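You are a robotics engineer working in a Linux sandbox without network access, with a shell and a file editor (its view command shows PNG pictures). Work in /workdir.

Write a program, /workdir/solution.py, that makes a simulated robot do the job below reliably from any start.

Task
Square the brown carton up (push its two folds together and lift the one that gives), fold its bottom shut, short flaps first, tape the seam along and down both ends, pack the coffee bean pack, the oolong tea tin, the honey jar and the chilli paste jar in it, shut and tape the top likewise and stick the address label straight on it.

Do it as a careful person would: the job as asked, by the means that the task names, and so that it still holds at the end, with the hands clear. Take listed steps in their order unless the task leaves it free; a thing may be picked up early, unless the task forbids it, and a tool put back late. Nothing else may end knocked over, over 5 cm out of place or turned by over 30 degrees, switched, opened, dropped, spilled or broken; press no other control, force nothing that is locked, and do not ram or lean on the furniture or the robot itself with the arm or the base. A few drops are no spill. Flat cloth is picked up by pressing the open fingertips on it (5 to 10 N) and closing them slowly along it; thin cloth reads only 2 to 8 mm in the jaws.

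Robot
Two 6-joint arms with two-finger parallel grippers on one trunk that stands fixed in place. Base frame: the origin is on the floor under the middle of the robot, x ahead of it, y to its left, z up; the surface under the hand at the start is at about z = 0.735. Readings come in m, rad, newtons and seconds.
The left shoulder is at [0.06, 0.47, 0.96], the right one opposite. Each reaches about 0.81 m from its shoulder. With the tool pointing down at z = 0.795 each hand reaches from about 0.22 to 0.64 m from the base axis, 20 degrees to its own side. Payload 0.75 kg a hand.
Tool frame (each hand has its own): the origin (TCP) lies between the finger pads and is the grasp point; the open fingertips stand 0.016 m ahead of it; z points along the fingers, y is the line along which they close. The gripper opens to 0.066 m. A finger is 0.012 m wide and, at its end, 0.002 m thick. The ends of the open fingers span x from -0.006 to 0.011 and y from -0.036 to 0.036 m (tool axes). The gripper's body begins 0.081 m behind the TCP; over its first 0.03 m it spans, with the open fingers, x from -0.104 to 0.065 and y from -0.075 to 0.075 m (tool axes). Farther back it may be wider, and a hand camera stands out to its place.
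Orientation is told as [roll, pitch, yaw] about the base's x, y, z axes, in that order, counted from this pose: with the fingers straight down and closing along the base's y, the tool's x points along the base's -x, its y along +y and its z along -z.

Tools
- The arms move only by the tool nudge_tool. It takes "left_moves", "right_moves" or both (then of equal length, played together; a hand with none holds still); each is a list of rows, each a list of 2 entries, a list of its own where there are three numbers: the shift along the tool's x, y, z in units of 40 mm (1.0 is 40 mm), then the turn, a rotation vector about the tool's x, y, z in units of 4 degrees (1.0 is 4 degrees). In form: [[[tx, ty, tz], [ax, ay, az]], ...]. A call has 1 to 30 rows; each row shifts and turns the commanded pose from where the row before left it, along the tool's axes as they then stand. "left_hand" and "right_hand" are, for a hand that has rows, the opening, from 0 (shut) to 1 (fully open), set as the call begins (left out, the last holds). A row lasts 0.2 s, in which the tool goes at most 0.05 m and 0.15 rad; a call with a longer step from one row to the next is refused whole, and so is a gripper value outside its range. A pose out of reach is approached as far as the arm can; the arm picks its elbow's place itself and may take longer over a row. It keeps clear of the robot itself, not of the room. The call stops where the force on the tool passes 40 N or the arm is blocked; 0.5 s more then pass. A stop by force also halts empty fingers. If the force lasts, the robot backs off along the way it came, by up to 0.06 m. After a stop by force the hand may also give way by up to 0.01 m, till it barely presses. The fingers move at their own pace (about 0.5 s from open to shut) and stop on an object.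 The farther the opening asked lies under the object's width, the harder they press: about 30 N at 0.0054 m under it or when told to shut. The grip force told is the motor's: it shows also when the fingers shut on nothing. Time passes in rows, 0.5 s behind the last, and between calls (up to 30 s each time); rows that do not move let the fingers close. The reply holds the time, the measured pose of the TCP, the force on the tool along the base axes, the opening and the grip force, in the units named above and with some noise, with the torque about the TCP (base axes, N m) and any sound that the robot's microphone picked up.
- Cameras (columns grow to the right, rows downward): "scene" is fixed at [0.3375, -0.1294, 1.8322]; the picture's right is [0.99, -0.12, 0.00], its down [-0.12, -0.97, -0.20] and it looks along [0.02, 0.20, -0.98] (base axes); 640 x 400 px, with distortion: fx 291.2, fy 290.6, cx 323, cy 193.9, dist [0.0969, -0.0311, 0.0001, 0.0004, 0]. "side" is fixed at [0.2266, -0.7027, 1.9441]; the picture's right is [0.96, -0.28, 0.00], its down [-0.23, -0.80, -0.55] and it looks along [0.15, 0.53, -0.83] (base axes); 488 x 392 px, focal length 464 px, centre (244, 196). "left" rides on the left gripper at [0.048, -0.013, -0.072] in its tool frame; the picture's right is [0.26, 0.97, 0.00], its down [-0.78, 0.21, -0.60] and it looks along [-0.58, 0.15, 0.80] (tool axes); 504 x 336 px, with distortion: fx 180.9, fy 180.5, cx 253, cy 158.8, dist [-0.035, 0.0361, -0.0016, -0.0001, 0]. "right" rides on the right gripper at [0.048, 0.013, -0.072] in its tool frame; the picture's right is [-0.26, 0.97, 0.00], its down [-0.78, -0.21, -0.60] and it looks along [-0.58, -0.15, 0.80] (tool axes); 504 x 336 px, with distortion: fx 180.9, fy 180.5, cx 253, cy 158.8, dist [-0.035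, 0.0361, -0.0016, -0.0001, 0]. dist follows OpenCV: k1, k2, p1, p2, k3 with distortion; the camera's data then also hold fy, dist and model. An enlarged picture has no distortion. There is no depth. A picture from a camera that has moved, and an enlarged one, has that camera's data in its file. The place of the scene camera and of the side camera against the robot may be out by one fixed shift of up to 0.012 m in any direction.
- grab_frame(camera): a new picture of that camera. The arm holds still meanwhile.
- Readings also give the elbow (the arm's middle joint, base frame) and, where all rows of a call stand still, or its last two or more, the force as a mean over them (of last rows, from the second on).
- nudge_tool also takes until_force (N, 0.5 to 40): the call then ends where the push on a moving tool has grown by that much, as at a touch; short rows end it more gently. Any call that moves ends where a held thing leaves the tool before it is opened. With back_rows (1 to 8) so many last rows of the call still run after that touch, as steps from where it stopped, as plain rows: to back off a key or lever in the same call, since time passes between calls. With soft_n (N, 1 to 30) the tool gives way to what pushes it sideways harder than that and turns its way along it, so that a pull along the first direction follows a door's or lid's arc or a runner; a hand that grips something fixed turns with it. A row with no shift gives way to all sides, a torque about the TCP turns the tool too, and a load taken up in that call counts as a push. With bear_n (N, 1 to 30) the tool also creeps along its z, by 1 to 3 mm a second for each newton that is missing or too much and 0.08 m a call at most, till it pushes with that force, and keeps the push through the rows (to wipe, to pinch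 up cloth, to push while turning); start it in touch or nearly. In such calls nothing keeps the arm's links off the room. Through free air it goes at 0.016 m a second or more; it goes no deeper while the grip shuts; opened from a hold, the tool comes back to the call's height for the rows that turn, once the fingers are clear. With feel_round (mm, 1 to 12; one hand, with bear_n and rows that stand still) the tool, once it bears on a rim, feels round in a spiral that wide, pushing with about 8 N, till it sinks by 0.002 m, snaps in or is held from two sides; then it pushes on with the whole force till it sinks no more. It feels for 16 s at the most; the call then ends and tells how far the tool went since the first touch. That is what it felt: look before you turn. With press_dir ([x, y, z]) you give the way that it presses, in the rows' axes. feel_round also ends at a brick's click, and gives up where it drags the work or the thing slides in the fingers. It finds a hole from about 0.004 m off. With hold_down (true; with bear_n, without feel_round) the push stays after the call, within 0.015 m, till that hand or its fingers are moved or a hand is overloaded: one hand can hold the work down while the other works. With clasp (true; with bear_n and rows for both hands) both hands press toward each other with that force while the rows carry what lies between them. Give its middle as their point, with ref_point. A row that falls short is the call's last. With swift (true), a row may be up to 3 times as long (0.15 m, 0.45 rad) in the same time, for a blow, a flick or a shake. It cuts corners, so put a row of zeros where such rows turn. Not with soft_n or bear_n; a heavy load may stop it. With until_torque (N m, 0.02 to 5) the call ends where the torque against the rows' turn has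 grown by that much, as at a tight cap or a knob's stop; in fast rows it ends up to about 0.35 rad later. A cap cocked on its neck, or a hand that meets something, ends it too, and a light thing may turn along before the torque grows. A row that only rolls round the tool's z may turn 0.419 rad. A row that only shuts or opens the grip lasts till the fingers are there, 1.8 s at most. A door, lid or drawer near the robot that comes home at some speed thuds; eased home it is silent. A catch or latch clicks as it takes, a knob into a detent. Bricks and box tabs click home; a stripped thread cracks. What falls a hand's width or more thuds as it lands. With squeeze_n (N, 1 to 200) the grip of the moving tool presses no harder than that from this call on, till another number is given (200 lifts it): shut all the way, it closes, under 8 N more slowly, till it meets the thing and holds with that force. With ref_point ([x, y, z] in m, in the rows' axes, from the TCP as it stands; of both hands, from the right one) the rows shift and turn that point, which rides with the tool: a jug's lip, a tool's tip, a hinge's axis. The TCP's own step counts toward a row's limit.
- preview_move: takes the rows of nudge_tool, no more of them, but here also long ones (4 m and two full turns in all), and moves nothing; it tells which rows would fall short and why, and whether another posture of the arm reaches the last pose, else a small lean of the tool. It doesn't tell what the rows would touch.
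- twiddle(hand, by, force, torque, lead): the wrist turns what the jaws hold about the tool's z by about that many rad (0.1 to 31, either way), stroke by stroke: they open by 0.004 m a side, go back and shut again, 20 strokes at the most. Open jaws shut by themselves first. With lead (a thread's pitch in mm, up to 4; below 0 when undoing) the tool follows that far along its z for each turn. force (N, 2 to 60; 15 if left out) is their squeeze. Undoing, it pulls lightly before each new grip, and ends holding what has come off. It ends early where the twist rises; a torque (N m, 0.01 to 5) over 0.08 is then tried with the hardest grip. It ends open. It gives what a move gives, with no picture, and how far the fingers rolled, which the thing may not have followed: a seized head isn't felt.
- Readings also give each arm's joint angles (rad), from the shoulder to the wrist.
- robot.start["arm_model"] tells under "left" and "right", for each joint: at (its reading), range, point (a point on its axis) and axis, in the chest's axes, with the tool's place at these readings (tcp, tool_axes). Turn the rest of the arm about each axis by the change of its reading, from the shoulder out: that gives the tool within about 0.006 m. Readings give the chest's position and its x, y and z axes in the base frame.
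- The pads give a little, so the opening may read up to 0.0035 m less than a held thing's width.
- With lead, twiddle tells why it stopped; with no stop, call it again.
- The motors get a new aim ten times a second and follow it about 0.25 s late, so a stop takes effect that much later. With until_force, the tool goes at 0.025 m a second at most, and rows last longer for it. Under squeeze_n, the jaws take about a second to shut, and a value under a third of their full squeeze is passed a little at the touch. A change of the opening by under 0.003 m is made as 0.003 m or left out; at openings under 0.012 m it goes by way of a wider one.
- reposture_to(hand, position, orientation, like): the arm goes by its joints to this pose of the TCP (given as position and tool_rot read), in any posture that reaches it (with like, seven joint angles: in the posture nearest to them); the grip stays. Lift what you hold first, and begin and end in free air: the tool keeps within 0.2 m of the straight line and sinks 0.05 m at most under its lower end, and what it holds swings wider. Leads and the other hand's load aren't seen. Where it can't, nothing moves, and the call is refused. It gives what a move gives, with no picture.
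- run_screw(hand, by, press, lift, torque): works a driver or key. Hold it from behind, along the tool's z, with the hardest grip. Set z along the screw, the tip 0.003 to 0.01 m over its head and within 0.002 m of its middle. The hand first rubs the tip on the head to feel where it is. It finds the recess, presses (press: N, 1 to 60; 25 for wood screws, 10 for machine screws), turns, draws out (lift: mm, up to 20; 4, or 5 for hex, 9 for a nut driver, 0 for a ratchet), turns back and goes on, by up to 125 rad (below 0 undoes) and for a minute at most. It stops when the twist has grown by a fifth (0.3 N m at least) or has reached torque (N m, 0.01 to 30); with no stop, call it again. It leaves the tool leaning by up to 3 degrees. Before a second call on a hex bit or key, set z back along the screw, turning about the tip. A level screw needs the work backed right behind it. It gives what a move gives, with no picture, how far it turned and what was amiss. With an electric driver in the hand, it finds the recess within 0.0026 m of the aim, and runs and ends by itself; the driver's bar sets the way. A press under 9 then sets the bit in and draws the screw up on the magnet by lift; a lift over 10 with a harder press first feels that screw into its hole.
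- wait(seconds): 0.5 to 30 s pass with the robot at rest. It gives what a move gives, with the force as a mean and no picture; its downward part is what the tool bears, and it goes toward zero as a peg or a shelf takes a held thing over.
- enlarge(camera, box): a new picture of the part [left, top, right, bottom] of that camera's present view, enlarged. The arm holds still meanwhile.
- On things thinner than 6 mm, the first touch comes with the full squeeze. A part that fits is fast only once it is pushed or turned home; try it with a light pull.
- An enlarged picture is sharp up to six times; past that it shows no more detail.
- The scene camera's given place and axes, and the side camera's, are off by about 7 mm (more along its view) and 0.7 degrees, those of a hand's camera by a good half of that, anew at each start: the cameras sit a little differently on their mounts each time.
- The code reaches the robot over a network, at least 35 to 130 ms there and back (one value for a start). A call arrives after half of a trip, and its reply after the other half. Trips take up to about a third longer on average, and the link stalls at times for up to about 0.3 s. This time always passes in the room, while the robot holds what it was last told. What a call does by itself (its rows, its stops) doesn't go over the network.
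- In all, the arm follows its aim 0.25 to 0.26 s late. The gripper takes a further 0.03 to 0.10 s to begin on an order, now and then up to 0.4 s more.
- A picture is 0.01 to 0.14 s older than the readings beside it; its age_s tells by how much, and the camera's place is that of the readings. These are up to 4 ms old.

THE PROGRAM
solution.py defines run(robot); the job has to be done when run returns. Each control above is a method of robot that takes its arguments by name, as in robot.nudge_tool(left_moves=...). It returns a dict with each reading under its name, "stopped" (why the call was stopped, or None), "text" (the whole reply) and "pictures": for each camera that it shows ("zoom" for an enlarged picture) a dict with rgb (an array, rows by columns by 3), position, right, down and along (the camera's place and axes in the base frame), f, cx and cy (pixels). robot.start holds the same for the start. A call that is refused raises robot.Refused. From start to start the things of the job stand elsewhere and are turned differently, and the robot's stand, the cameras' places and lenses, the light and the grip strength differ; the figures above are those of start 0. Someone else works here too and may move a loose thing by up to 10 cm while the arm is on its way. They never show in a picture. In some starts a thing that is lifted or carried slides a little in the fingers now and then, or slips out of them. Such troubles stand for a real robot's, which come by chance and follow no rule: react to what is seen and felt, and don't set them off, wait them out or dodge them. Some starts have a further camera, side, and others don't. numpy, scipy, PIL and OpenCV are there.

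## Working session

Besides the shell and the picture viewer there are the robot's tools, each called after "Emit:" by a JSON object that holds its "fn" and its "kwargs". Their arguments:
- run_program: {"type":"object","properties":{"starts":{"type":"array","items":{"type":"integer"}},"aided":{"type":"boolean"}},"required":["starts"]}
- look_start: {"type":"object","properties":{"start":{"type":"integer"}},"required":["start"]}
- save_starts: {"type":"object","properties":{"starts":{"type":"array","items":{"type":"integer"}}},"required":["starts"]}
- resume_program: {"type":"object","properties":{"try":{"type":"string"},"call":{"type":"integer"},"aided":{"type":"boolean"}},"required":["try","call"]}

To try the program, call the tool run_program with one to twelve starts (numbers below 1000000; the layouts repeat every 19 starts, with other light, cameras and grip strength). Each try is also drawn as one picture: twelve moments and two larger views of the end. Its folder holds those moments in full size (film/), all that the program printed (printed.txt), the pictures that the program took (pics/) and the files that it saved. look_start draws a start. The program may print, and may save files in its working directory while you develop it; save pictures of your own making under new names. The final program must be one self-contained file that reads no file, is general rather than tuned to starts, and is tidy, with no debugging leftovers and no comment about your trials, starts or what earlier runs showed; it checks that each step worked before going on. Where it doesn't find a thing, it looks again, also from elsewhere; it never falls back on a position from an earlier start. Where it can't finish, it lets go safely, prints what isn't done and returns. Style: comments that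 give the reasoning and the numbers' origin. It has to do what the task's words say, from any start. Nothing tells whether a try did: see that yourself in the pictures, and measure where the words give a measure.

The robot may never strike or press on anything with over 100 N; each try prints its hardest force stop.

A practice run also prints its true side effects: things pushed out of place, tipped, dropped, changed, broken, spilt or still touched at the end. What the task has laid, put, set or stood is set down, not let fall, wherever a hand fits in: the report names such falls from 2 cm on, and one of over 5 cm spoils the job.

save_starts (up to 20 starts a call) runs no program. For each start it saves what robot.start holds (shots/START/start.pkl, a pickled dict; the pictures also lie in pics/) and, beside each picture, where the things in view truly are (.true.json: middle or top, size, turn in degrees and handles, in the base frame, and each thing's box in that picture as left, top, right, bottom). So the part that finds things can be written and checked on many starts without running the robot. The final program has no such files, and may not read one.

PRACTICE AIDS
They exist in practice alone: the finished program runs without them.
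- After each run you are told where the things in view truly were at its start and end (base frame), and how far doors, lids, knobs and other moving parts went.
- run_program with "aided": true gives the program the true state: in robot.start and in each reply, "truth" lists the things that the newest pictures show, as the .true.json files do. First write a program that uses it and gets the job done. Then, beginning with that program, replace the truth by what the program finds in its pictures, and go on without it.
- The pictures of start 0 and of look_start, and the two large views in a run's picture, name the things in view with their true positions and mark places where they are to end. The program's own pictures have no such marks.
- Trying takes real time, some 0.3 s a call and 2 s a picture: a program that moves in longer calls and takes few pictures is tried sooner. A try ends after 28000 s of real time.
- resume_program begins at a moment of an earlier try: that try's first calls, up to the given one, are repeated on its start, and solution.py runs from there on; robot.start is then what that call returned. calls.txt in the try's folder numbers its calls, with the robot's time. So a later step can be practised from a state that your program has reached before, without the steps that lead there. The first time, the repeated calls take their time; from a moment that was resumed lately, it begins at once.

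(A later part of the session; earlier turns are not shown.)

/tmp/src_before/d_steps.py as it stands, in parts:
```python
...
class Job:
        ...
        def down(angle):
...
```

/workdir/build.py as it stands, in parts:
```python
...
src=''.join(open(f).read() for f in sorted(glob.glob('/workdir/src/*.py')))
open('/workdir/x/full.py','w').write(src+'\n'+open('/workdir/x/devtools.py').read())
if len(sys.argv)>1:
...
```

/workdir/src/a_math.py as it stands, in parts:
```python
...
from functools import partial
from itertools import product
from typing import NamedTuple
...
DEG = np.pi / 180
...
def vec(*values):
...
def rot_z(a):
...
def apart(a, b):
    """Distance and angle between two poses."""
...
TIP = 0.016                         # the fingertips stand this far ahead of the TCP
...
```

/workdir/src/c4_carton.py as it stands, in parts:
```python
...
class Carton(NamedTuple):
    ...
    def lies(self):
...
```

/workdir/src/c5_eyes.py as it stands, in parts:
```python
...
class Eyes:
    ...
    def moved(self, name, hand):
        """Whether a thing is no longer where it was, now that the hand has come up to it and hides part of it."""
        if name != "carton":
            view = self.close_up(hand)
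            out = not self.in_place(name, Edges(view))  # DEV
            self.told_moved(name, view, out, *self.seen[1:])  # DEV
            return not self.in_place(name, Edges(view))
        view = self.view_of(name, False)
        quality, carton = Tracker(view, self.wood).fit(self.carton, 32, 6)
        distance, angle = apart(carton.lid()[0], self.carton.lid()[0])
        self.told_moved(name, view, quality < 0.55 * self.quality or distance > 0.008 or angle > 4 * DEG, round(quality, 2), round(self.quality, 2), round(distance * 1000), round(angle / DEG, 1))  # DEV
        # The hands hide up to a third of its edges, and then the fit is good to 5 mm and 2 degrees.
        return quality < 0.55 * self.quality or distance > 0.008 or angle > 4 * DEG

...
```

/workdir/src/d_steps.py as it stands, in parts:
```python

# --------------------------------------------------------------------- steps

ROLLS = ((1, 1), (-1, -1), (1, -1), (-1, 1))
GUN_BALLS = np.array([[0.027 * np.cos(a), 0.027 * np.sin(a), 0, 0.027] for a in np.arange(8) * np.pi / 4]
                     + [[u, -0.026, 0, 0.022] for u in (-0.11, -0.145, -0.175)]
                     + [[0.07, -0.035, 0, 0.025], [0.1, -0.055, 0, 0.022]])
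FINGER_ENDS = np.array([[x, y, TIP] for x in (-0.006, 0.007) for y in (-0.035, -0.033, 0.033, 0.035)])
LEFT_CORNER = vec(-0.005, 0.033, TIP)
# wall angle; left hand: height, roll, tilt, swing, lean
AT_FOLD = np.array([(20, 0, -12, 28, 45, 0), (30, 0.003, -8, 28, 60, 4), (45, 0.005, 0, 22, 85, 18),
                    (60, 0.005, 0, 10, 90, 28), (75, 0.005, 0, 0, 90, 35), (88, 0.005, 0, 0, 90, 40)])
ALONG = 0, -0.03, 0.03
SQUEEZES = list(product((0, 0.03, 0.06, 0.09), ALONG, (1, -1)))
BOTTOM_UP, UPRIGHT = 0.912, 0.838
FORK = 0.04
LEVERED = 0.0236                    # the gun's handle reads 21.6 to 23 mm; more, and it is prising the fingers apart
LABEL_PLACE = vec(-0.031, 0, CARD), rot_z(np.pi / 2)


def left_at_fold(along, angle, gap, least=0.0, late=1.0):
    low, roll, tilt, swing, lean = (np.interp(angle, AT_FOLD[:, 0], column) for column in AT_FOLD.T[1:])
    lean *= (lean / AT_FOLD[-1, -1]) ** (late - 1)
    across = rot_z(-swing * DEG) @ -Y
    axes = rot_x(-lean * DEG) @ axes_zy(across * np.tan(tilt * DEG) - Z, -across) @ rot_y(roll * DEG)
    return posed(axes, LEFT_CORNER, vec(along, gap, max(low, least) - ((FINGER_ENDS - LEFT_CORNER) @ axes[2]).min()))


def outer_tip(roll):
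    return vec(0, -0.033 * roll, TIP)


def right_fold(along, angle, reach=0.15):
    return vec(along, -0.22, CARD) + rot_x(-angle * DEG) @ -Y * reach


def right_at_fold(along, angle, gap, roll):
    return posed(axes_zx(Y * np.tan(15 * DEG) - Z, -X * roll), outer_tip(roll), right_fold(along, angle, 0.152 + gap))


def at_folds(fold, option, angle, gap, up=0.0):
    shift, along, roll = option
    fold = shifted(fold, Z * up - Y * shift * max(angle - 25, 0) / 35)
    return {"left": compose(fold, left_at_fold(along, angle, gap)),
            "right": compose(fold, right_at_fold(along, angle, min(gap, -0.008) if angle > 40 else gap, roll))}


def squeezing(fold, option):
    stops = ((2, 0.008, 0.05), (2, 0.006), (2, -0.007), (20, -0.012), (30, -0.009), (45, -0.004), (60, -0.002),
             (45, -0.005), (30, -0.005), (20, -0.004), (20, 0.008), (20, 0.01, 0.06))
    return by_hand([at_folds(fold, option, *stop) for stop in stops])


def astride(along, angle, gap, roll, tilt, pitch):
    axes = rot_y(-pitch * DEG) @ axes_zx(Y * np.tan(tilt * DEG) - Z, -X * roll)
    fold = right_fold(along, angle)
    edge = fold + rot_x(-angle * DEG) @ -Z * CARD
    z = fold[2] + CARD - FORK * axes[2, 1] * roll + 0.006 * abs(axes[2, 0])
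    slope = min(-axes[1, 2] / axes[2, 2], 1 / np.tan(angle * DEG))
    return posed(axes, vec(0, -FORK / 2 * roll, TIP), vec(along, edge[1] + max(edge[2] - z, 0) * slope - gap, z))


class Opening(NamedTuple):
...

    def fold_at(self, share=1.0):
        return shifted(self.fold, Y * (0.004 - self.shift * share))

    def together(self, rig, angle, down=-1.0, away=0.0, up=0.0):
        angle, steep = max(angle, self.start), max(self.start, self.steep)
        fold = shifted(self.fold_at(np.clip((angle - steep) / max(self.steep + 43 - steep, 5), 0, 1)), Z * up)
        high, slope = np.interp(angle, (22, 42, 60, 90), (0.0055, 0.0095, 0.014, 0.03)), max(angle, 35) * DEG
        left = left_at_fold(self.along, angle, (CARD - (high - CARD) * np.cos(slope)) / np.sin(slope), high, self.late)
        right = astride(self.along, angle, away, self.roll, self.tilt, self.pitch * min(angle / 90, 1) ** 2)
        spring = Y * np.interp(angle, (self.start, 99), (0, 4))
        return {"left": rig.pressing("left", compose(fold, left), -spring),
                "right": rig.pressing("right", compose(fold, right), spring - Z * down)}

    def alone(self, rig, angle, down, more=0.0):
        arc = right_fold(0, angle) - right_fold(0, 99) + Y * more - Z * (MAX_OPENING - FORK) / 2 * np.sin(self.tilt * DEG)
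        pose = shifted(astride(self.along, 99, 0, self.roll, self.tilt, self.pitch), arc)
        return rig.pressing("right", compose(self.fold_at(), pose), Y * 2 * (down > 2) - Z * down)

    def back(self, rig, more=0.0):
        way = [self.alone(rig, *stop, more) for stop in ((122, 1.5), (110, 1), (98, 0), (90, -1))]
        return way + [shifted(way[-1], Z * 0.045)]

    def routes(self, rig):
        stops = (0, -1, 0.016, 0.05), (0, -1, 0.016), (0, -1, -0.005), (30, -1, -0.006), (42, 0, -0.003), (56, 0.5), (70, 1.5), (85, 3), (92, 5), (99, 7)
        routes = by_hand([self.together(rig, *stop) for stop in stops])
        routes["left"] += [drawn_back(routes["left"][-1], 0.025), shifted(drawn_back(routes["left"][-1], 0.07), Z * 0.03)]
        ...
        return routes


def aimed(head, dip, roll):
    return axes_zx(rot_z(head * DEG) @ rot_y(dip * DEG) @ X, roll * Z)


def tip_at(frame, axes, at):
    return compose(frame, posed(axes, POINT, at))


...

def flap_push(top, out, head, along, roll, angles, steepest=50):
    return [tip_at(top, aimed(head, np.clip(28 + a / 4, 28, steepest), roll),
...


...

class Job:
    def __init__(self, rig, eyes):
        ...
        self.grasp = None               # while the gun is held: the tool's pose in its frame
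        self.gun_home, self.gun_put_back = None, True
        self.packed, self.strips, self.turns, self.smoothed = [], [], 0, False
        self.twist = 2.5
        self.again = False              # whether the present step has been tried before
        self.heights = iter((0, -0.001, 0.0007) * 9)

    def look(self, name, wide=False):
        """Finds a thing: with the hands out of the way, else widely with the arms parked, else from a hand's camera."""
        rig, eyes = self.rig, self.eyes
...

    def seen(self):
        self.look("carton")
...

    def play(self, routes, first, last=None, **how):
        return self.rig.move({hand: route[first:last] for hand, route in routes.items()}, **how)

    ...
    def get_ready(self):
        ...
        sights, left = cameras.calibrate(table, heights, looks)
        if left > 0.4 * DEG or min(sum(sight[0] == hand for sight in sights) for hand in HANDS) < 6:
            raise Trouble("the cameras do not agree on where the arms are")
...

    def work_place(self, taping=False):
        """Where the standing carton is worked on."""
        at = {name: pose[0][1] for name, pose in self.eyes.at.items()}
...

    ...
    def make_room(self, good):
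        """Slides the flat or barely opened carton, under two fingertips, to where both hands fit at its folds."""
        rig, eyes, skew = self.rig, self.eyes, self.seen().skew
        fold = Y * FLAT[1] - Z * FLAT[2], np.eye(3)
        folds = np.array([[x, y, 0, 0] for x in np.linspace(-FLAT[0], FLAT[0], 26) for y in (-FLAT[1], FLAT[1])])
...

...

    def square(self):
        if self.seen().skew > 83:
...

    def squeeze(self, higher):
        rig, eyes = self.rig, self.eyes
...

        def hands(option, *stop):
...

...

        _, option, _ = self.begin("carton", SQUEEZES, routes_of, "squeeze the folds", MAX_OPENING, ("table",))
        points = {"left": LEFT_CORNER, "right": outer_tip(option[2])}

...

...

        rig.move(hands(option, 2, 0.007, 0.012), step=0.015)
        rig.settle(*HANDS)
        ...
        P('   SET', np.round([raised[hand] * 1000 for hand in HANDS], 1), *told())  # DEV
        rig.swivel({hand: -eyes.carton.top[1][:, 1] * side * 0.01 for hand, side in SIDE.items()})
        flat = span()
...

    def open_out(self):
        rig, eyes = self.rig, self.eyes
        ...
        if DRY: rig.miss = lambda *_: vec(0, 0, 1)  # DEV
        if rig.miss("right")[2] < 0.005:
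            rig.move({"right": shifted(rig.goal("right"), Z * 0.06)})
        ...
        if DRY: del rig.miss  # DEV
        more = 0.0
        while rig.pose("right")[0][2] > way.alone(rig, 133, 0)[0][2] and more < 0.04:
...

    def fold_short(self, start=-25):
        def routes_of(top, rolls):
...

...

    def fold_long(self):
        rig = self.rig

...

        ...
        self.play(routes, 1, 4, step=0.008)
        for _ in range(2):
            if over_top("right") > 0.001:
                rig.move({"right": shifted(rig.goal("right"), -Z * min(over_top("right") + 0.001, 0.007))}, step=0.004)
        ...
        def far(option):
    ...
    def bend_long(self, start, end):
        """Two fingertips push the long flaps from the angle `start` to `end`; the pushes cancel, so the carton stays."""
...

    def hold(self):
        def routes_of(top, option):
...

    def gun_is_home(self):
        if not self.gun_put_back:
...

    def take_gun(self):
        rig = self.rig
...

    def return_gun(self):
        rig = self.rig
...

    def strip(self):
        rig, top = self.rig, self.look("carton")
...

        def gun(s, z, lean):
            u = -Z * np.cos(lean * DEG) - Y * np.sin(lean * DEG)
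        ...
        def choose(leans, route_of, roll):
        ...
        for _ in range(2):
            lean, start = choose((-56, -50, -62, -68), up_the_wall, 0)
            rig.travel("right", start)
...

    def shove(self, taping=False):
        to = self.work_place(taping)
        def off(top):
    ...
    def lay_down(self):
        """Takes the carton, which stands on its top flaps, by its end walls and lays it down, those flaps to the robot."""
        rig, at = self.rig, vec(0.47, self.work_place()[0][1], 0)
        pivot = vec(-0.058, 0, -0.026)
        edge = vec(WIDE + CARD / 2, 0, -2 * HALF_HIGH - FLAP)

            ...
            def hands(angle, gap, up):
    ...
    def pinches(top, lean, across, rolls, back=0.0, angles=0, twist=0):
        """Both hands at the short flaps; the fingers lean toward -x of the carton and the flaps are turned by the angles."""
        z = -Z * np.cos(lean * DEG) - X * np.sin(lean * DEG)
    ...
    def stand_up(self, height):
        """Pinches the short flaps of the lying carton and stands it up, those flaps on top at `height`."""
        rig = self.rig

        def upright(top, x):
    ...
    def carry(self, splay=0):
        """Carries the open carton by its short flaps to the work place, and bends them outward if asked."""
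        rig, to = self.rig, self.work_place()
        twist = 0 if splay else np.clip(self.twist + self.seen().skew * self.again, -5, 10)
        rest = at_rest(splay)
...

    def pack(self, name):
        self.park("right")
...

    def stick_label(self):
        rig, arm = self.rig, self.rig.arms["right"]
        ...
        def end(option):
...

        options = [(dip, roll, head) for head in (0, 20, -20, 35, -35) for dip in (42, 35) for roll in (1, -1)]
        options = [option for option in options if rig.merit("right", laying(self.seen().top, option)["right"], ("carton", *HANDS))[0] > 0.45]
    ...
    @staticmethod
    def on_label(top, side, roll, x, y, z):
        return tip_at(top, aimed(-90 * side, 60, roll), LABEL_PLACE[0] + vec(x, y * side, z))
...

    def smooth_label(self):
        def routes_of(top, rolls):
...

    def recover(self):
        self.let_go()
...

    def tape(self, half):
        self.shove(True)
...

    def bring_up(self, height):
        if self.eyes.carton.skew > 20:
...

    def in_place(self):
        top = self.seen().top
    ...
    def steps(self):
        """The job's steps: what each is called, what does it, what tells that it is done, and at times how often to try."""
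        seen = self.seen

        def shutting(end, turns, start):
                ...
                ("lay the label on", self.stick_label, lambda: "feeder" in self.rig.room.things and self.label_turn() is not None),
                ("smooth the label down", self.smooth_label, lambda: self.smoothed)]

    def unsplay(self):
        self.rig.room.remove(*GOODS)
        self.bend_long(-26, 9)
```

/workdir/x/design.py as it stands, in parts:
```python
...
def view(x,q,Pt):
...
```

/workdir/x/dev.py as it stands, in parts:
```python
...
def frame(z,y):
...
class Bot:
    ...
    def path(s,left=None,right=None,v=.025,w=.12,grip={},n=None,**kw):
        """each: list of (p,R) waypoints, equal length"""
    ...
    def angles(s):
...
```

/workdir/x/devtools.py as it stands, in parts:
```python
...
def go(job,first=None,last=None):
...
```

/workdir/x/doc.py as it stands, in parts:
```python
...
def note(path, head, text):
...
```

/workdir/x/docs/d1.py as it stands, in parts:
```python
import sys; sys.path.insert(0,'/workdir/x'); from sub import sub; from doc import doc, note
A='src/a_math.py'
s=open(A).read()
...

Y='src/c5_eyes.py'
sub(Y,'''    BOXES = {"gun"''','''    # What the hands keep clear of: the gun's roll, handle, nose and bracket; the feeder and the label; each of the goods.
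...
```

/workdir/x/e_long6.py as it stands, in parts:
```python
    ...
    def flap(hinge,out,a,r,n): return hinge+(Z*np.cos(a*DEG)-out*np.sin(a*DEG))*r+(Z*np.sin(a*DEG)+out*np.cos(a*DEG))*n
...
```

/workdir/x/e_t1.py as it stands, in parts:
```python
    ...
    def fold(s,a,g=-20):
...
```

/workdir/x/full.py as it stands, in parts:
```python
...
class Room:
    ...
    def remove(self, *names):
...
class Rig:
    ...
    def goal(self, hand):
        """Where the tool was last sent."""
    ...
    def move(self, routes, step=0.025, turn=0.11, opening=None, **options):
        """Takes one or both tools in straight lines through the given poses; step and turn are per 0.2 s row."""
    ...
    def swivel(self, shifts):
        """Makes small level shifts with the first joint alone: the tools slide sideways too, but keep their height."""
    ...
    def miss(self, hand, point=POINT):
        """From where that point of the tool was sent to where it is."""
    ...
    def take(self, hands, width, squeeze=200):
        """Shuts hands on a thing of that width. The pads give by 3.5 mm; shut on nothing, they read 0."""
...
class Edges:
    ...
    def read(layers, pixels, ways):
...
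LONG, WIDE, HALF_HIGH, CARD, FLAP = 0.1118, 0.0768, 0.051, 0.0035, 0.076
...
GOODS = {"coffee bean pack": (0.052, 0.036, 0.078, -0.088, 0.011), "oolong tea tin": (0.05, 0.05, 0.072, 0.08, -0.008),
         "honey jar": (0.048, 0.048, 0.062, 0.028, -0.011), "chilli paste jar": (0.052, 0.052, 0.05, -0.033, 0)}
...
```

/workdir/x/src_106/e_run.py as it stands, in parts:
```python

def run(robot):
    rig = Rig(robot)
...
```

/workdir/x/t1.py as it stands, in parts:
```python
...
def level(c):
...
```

```bash
cd /workdir; cat > x/docs/d2.py <<'E'
import sys; sys.path.insert(0,'/workdir/x'); from sub import sub; from doc import doc, note
sub('src/c5_eyes.py','# The hands hide up to a third of its edges, and then the fit is good to 5 mm and 2 degrees.','# The hands hide some of its edges, so the limits are four times the 2 mm and 1 degree of a fit in full view.')
D='src/d_steps.py'
sub(D,'''# --------------------------------------------------------------------- steps
<<>>def left_at_fold(''','''# --------------------------------------------------------------------- steps
# A step lists options (how a hand leans, which way up it is, ...) and gives the hands' routes for each; the rig takes
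# the first that is in reach and clear of the things. A crease takes about 0.2 N m, so a flap takes 3 to 4 N, which is
# more than the empty carton weighs: two pushes have to cancel, or the other hand has to hold it.

ROLLS = ((1, 1), (-1, -1), (1, -1), (-1, 1))        # which way up the left and the right hand may be
BOTTOM_UP, UPRIGHT = 0.912, 0.838   # height of the carton's frame as it stands on its open flaps, and on its bottom
# The label's place on the top. The leaflet shows it along the seam, toward the near edge, and partly on the tape.
LABEL_PLACE = vec(-0.031, 0, CARD), rot_z(np.pi / 2)
# The carried gun, for planning: its roll, handle and nose.
GUN_BALLS = np.array([[0.027 * np.cos(a), 0.027 * np.sin(a), 0, 0.027] for a in np.arange(8) * np.pi / 4]
                     + [[u, -0.026, 0, 0.022] for u in (-0.11, -0.145, -0.175)]
                     + [[0.07, -0.035, 0, 0.025], [0.1, -0.055, 0, 0.022]])
LEVERED = 0.0236                    # the gun's handle reads 21.6 to 23 mm; more, and it is prising the fingers apart

# Squaring is worked out in a frame on the table, in the middle of the flat carton's left fold. From there its lower
# layer runs to the right: a long wall (0.22 m), which stays on the table, and a short one (0.15 m) that ends at the
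# right fold. That fold lies 5 mm higher than the left, so it is the one that gives when the two are pushed together,
# provided the left is held below 3.5 mm. Both short walls then rise, by what is called the wall angle here.
FINGER_ENDS = np.array([[x, y, TIP] for x in (-0.006, 0.007) for y in (-0.035, -0.033, 0.033, 0.035)])
LEFT_CORNER = vec(-0.005, 0.033, TIP)       # the corner of a fingertip with which the left hand holds the left fold
# How the left hand stands there as the wall rises toward it. It begins tilted, so that only that corner is down, and
# then swings round and leans back, out of the wall's way. Columns: wall angle; height, roll, tilt, swing, lean.
AT_FOLD = np.array([(20, 0, -12, 28, 45, 0), (30, 0.003, -8, 28, 60, 4), (45, 0.005, 0, 22, 85, 18),
                    (60, 0.005, 0, 10, 90, 28), (75, 0.005, 0, 0, 90, 35), (88, 0.005, 0, 0, 90, 40)])
ALONG = 0, -0.03, 0.03              # places along the folds that the hands may take
SQUEEZES = list(product((0, 0.03, 0.06, 0.09), ALONG, (1, -1)))     # shift to the right meanwhile, place, right roll
FORK = 0.04                         # the right hand's opening while it sits astride the raised fold


''')
doc(D,'def left_at_fold(','The left hand with its corner `gap` from the left fold, and its lowest point `least` or more over the table.')
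doc(D,'def outer_tip(','The fingertip of the open right hand that is nearer to the carton.')
sub(D,'def outer_tip(','def inner_tip(','outer_tip(roll), right_fold','inner_tip(roll), right_fold','outer_tip(option[2])','inner_tip(option[2])')
doc(D,'def right_fold(','The right fold, on its arc round the far end of the lower long wall.')
doc(D,'def right_at_fold(','The right hand with one fingertip `gap` from the right fold; its tilt keeps the other off the table.')
doc(D,'def at_folds(','''Both hands at the folds. A gap under 0 is a push: the soft arms give about 1 N for each mm of it.

Where the tray is in the left hand's way, the carton is shifted to the right as it opens.''')
doc(D,'def squeezing(','Down beside the folds, together, up with the right one to 60 degrees, and back to where the card springs to.')
doc(D,'def astride(','The right hand on the raised right fold like a fork: one fingertip on the upper wall, one behind the edge.')
doc(D,'def fold_at(','The left fold when that share of the shift is made; the fingers squeeze it in by 4 mm.')
doc(D,'def together(','''Both hands at a wall angle; the right one presses down with `down` N, so that the carton cannot slide.

They also push against each other with the up to 4 N that the creases take. `away` and `up` stand them off.''')
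doc(D,'def alone(','The right hand past upright, where the left would be in the wall\'s way; `more` takes it farther.')
doc(D,'def back(','The right hand\'s way back with the springing walls, and off them.')
doc(D,'def routes(','The creases keep 0.65 of their bend. So the walls go on to 135 degrees, their limit, to rest upright.')
doc(D,'def aimed(','Tool axes with the fingers toward the heading, dipped under the level, and the camera up (roll 1) or down.')
doc(D,'def tip_at(','The tool\'s pose with its fingertips at a point; that and the axes are given in the frame.')
doc(D,'def flap_push(','''Shut fingertips that push a flap through the angles, 60 mm from its hinge and shifted by `along`.

The hand dips more as the flap goes down, so that its body stays over the wall.''')
doc(D,'class Job:','The steps, and what has been done so far.')
sub(D,'''what has been done so far."""
''','''what has been done so far."""

''','''        self.gun_home, self.gun_put_back = None, True
<<>>    def look(self''','''        self.gun_home, self.gun_put_back = None, True
        self.packed, self.strips, self.turns, self.smoothed = [], [], 0, False
        self.twist = 2.5                # by how many degrees the short walls are bent past square when the carton is set down
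        self.again = False              # whether the present step has been tried before
        # The right fingertip has to meet its fold within a millimetre in height: each squeeze tries another.
        self.heights = cycle((0, -0.001, 0.0007))

''')
sub('src/a_math.py','from itertools import product','from itertools import cycle, product')
doc(D,'def seen(self)','The carton as it is now.')
doc(D,'def play(self','Moves the hands through the stops first..last (not included) of their routes.')
sub(D,'''        if left > 0.4 * DEG or''','''        if left > 0.4 * DEG or''')
note(D,'if left > 0.4 * DEG or','Cameras that agree differ by about 0.1 degrees; six views fix an arm\'s 21 unknowns well enough.')
sub(D,'''        """Where the standing carton is worked on."""''','''        """Where the standing carton is worked on: as near to the middle, 0.4 m ahead, as the other things allow.

        There both arms reach all flaps, and the shoulder can still lift the gun (it cannot beyond 0.65 m). The margins
        are the room that a hand needs beside the carton: to the feeder, the goods, the gun and the table's edge."""''')
sub(D,'''        """Slides the flat or barely opened carton, under two fingertips, to where both hands fit at its folds."""''',
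'''        """Slides the flat or barely opened carton, under two fingertips, to where both hands fit at its folds.

        It is left where it is if the merit of squaring it there is `good` or more."""''')
doc(D,'def square(self)','Does what is left of squaring up: a skew of over 83 degrees is still flat, and over 55 still low.')
doc(D,'def squeeze(self','''Pushes the folds together and lifts the right one, which gives. That leaves the walls at about 17 degrees.

The card is 3.5 mm thick, so the fingertips' heights are felt on the table first. The right one goes `higher`.''')
note(D,'rig.move(hands(option, 2, 0.007, 0.012)','Feel for the table beside both folds; the right fingertip\'s place is 7.8 mm over it.')
note(D,'rig.swivel({hand: -eyes','''Close in on the folds, 0.372 m apart. Then push 5 mm harder each time, with the right fingertip lifting, till
the span shrinks by more than the card gives. Under 0.361 m a fingertip has slid over; 27 N are all it should take.''')
doc(D,'def open_out(self)','Raises the walls with both hands, and then bends them past upright with the right one.')
note(D,'if rig.miss("right")[2] < 0.005:','The upright walls bear the right hand well over its goal. If it has sunk to that, it has lost the fold.')
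note(D,'more = 0.0','The carton may have slid ahead of the hand, which goes on till it is as low as walls at 133 degrees let it.')
doc(D,'def fold_short(self','Two fingertips push both short flaps in, 7 degrees past level. They spring back to about 46 degrees.')
doc(D,'def fold_long(self)','''Folds the long flaps over the short ones. They spring back to about 48 degrees, and hold the short ones down.

A long flap jams on short ones that stand higher than 86 degrees, and there is no third hand. So the right hand
holds the right short flap down. The left takes the far flap between its fingers, the inner one holding the left
short flap down, and turns it in to 41 degrees, where its edge keeps both short flaps down. The freed right hand
folds the near flap and holds the carton by it, while the left lets go and pushes the far flap down.''')
doc(D,'def hold(self)','The open left hand holds both long flaps shut, near the left end; 18 mm too deep makes the 12 N that they take.')
doc(D,'def gun_is_home(self)','Whether the gun lies in its place, by half of what the task allows.')
doc(D,'def take_gun(self)','''Picks the gun up by its handle.

Its 0.33 kg turn it in the fingers in any case. So the handle is first raised with a light grip while the nose
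stays on the table, to a droop of 24 degrees, which the hard grip then keeps.''')
doc(D,'def return_gun(self)','Sets the gun down in its place, nose first, and lowers the handle about the nose till it lies.')
doc(D,'def strip(self)','''Lays one strip of tape: from 45 mm down the right end wall up to the edge, and along the seam past its middle.

The other half of the seam is out of the gun's reach and has the left hand on it; the carton is turned for that.
Tape runs off while the roller is pressed on with 4 N or more, which 14 to 18 mm beyond the card make sure of.
It stays on the gun while that turns at the edge, and is cut when the gun is lifted by 70 mm.''')
doc(D,'def gun(s, z, lean)','The tool\'s pose with the roller at s along the seam and z over it, and the gun leaning from upright.')
note(D,'lean, start = choose((-56, -50','') if 0 else None
sub(D,'''        for _ in range(2):
            lean, start = choose((-56''','''        for _ in range(2):      # the gun may sag on the way, and then needs another posture of the arm
            lean, start = choose((-56''')
doc(D,'def shove(self','Pushes the standing carton to within 15 mm and 6 degrees of the work place: sideways first, then ahead or back.')
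sub(D,'''        """Takes the carton, which stands on its top flaps, by its end walls and lays it down, those flaps to the robot."""''',
'''        """Takes the carton, which stands on its top flaps, by its end walls and lays it down, those flaps to the robot.

        That is half of turning it over; stand_up does the rest. The shut fingertips clasp the walls, 9 mm too deep,
        near a corner where these are stiff, and tip the carton over the edge of its far flap."""''')
sub(D,'''        """Both hands at the short flaps; the fingers lean toward -x of the carton and the flaps are turned by the angles."""''',
'''        """Both hands at the short flaps, 30 mm in from their edges, `across` from the middle and drawn `back`.

        The fingers lean toward -x of the carton, the flaps are bent by the angles and the end walls turned by the twist."""''')
sub(D,'''        """Pinches the short flaps of the lying carton and stands it up, those flaps on top at `height`."""''',
'''        """Pinches the short flaps of the lying carton and stands it up, those flaps on top at `height`.

        It is turned in the air, 18 mm over the table. Where the hands would meet, the flaps are spread a little."""''')
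sub(D,'''        """Carries the open carton by its short flaps to the work place, and bends them outward if asked."""''',
'''        """Carries the open carton by its short flaps to the work place, and bends them outward if asked.

        The flaps rub on each other from a skew of 2.6 degrees on, so the hands also twist the rest of the skew out."""''')
doc(D,'def pack(self','''Takes one of the goods from the tray with the left hand, and sets it down in its place in the carton.

It is held near its top, so that the hand's body stays over the walls, and with 15 N, which dents nothing.''')
doc(D,'def stick_label(self)','''Peels the label off its feeder, lays it on the carton and dabs it down with the other hand before letting go.

It is pinched 13 mm from its free end. Beyond 38 mm from there it hangs down by 55 degrees: its far end touches
first, and it unrolls straight as the hand comes down and ahead.''')
note(D,'options = [(dip, roll, head) for head in (0, 20','The label keeps its turn in the fingers, so the pinch has to suit laying it as well as taking it.')
doc(D,'def on_label(top','A shut hand with its fingertips at a point that counts from the label\'s middle, y toward its own side.')
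doc(D,'def smooth_label(self)','Two fingertips stroke the label from its middle to both ends, in three tracks, 8 mm too deep for a few newtons.')
doc(D,'def recover(self)','After a mishap nothing is taken for granted: the carton is sought anew, and the gun before it is next needed.')
doc(D,'def tape(self','Lays one strip, with the carton in its place and its flaps held shut, and puts the gun down to free the hand.')
doc(D,'def bring_up(self','Stands the lying carton up; if it has sagged meanwhile, it is squared up again first.')
doc(D,'def in_place(self)','Whether the carton stands near enough to the work place for the hands to reach all its flaps.')
sub(D,'''    def unsplay(self):
        self.rig.room.remove(*GOODS)
        self.bend_long(-26, 9)
''','', '''    def in_place(self):''','''    def unsplay(self):
        """Bends the spread long flaps upright again. The goods lie under them from here on, out of the hands' way."""
        self.rig.room.remove(*GOODS)
        self.bend_long(-26, 9)

    def in_place(self):''','''lambda: self.smoothed)]


''','''lambda: self.smoothed)]

''')
sub(D,'''        """The job's steps: what each is called, what does it, what tells that it is done, and at times how often to try."""''',
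'''        """The job's steps: what each is called, what does it, what tells that it is done, and at times how often to try.

        The limits for flaps lie between the angle that a flap has before the step and the one it springs back to."""''')
doc('src/e_run.py','def run(robot)','Does the steps in their order. If one cannot be done, says what is left; either way the hands are taken clear.')
E
python3 x/docs/d2.py; python3 build.py; python3 -c "import ast;ast.parse(open('solution.py').read())"; wc solution.py; awk 'length>125' solution.py | wc -l;  awk 'length>135' solution.py | wc -l; cat /tmp/mixed.txt | wc -l; grep -c TROUBLE /tmp/mixed.txt
```

```text
  2813  19554 151226 solution.py
71
23
8
0Traceback (most recent call last):
  File "/workdir/x/docs/d2.py", line 150, in <module>
    sub(D,'''    def unsplay(self):
    ~~~^^^^^^^^^^^^^^^^^^^^^^^^^^^^
            self.rig.room.remove(*GOODS)
            ^^^^^^^^^^^^^^^^^^^^^^^^^^^^
    ...<10 lines>...
    
    
    ''')
    ^^^^
  File "/workdir/x/sub.py", line 6, in sub
    else: assert s.count(a)==1,(f,s.count(a),a[:60]); s=s.replace(a,b)
                 ^^^^^^^^^^^^^
AssertionError: ('/workdir/src/d_steps.py', 0, 'lambda: self.smoothed)]\n\n\n')
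```

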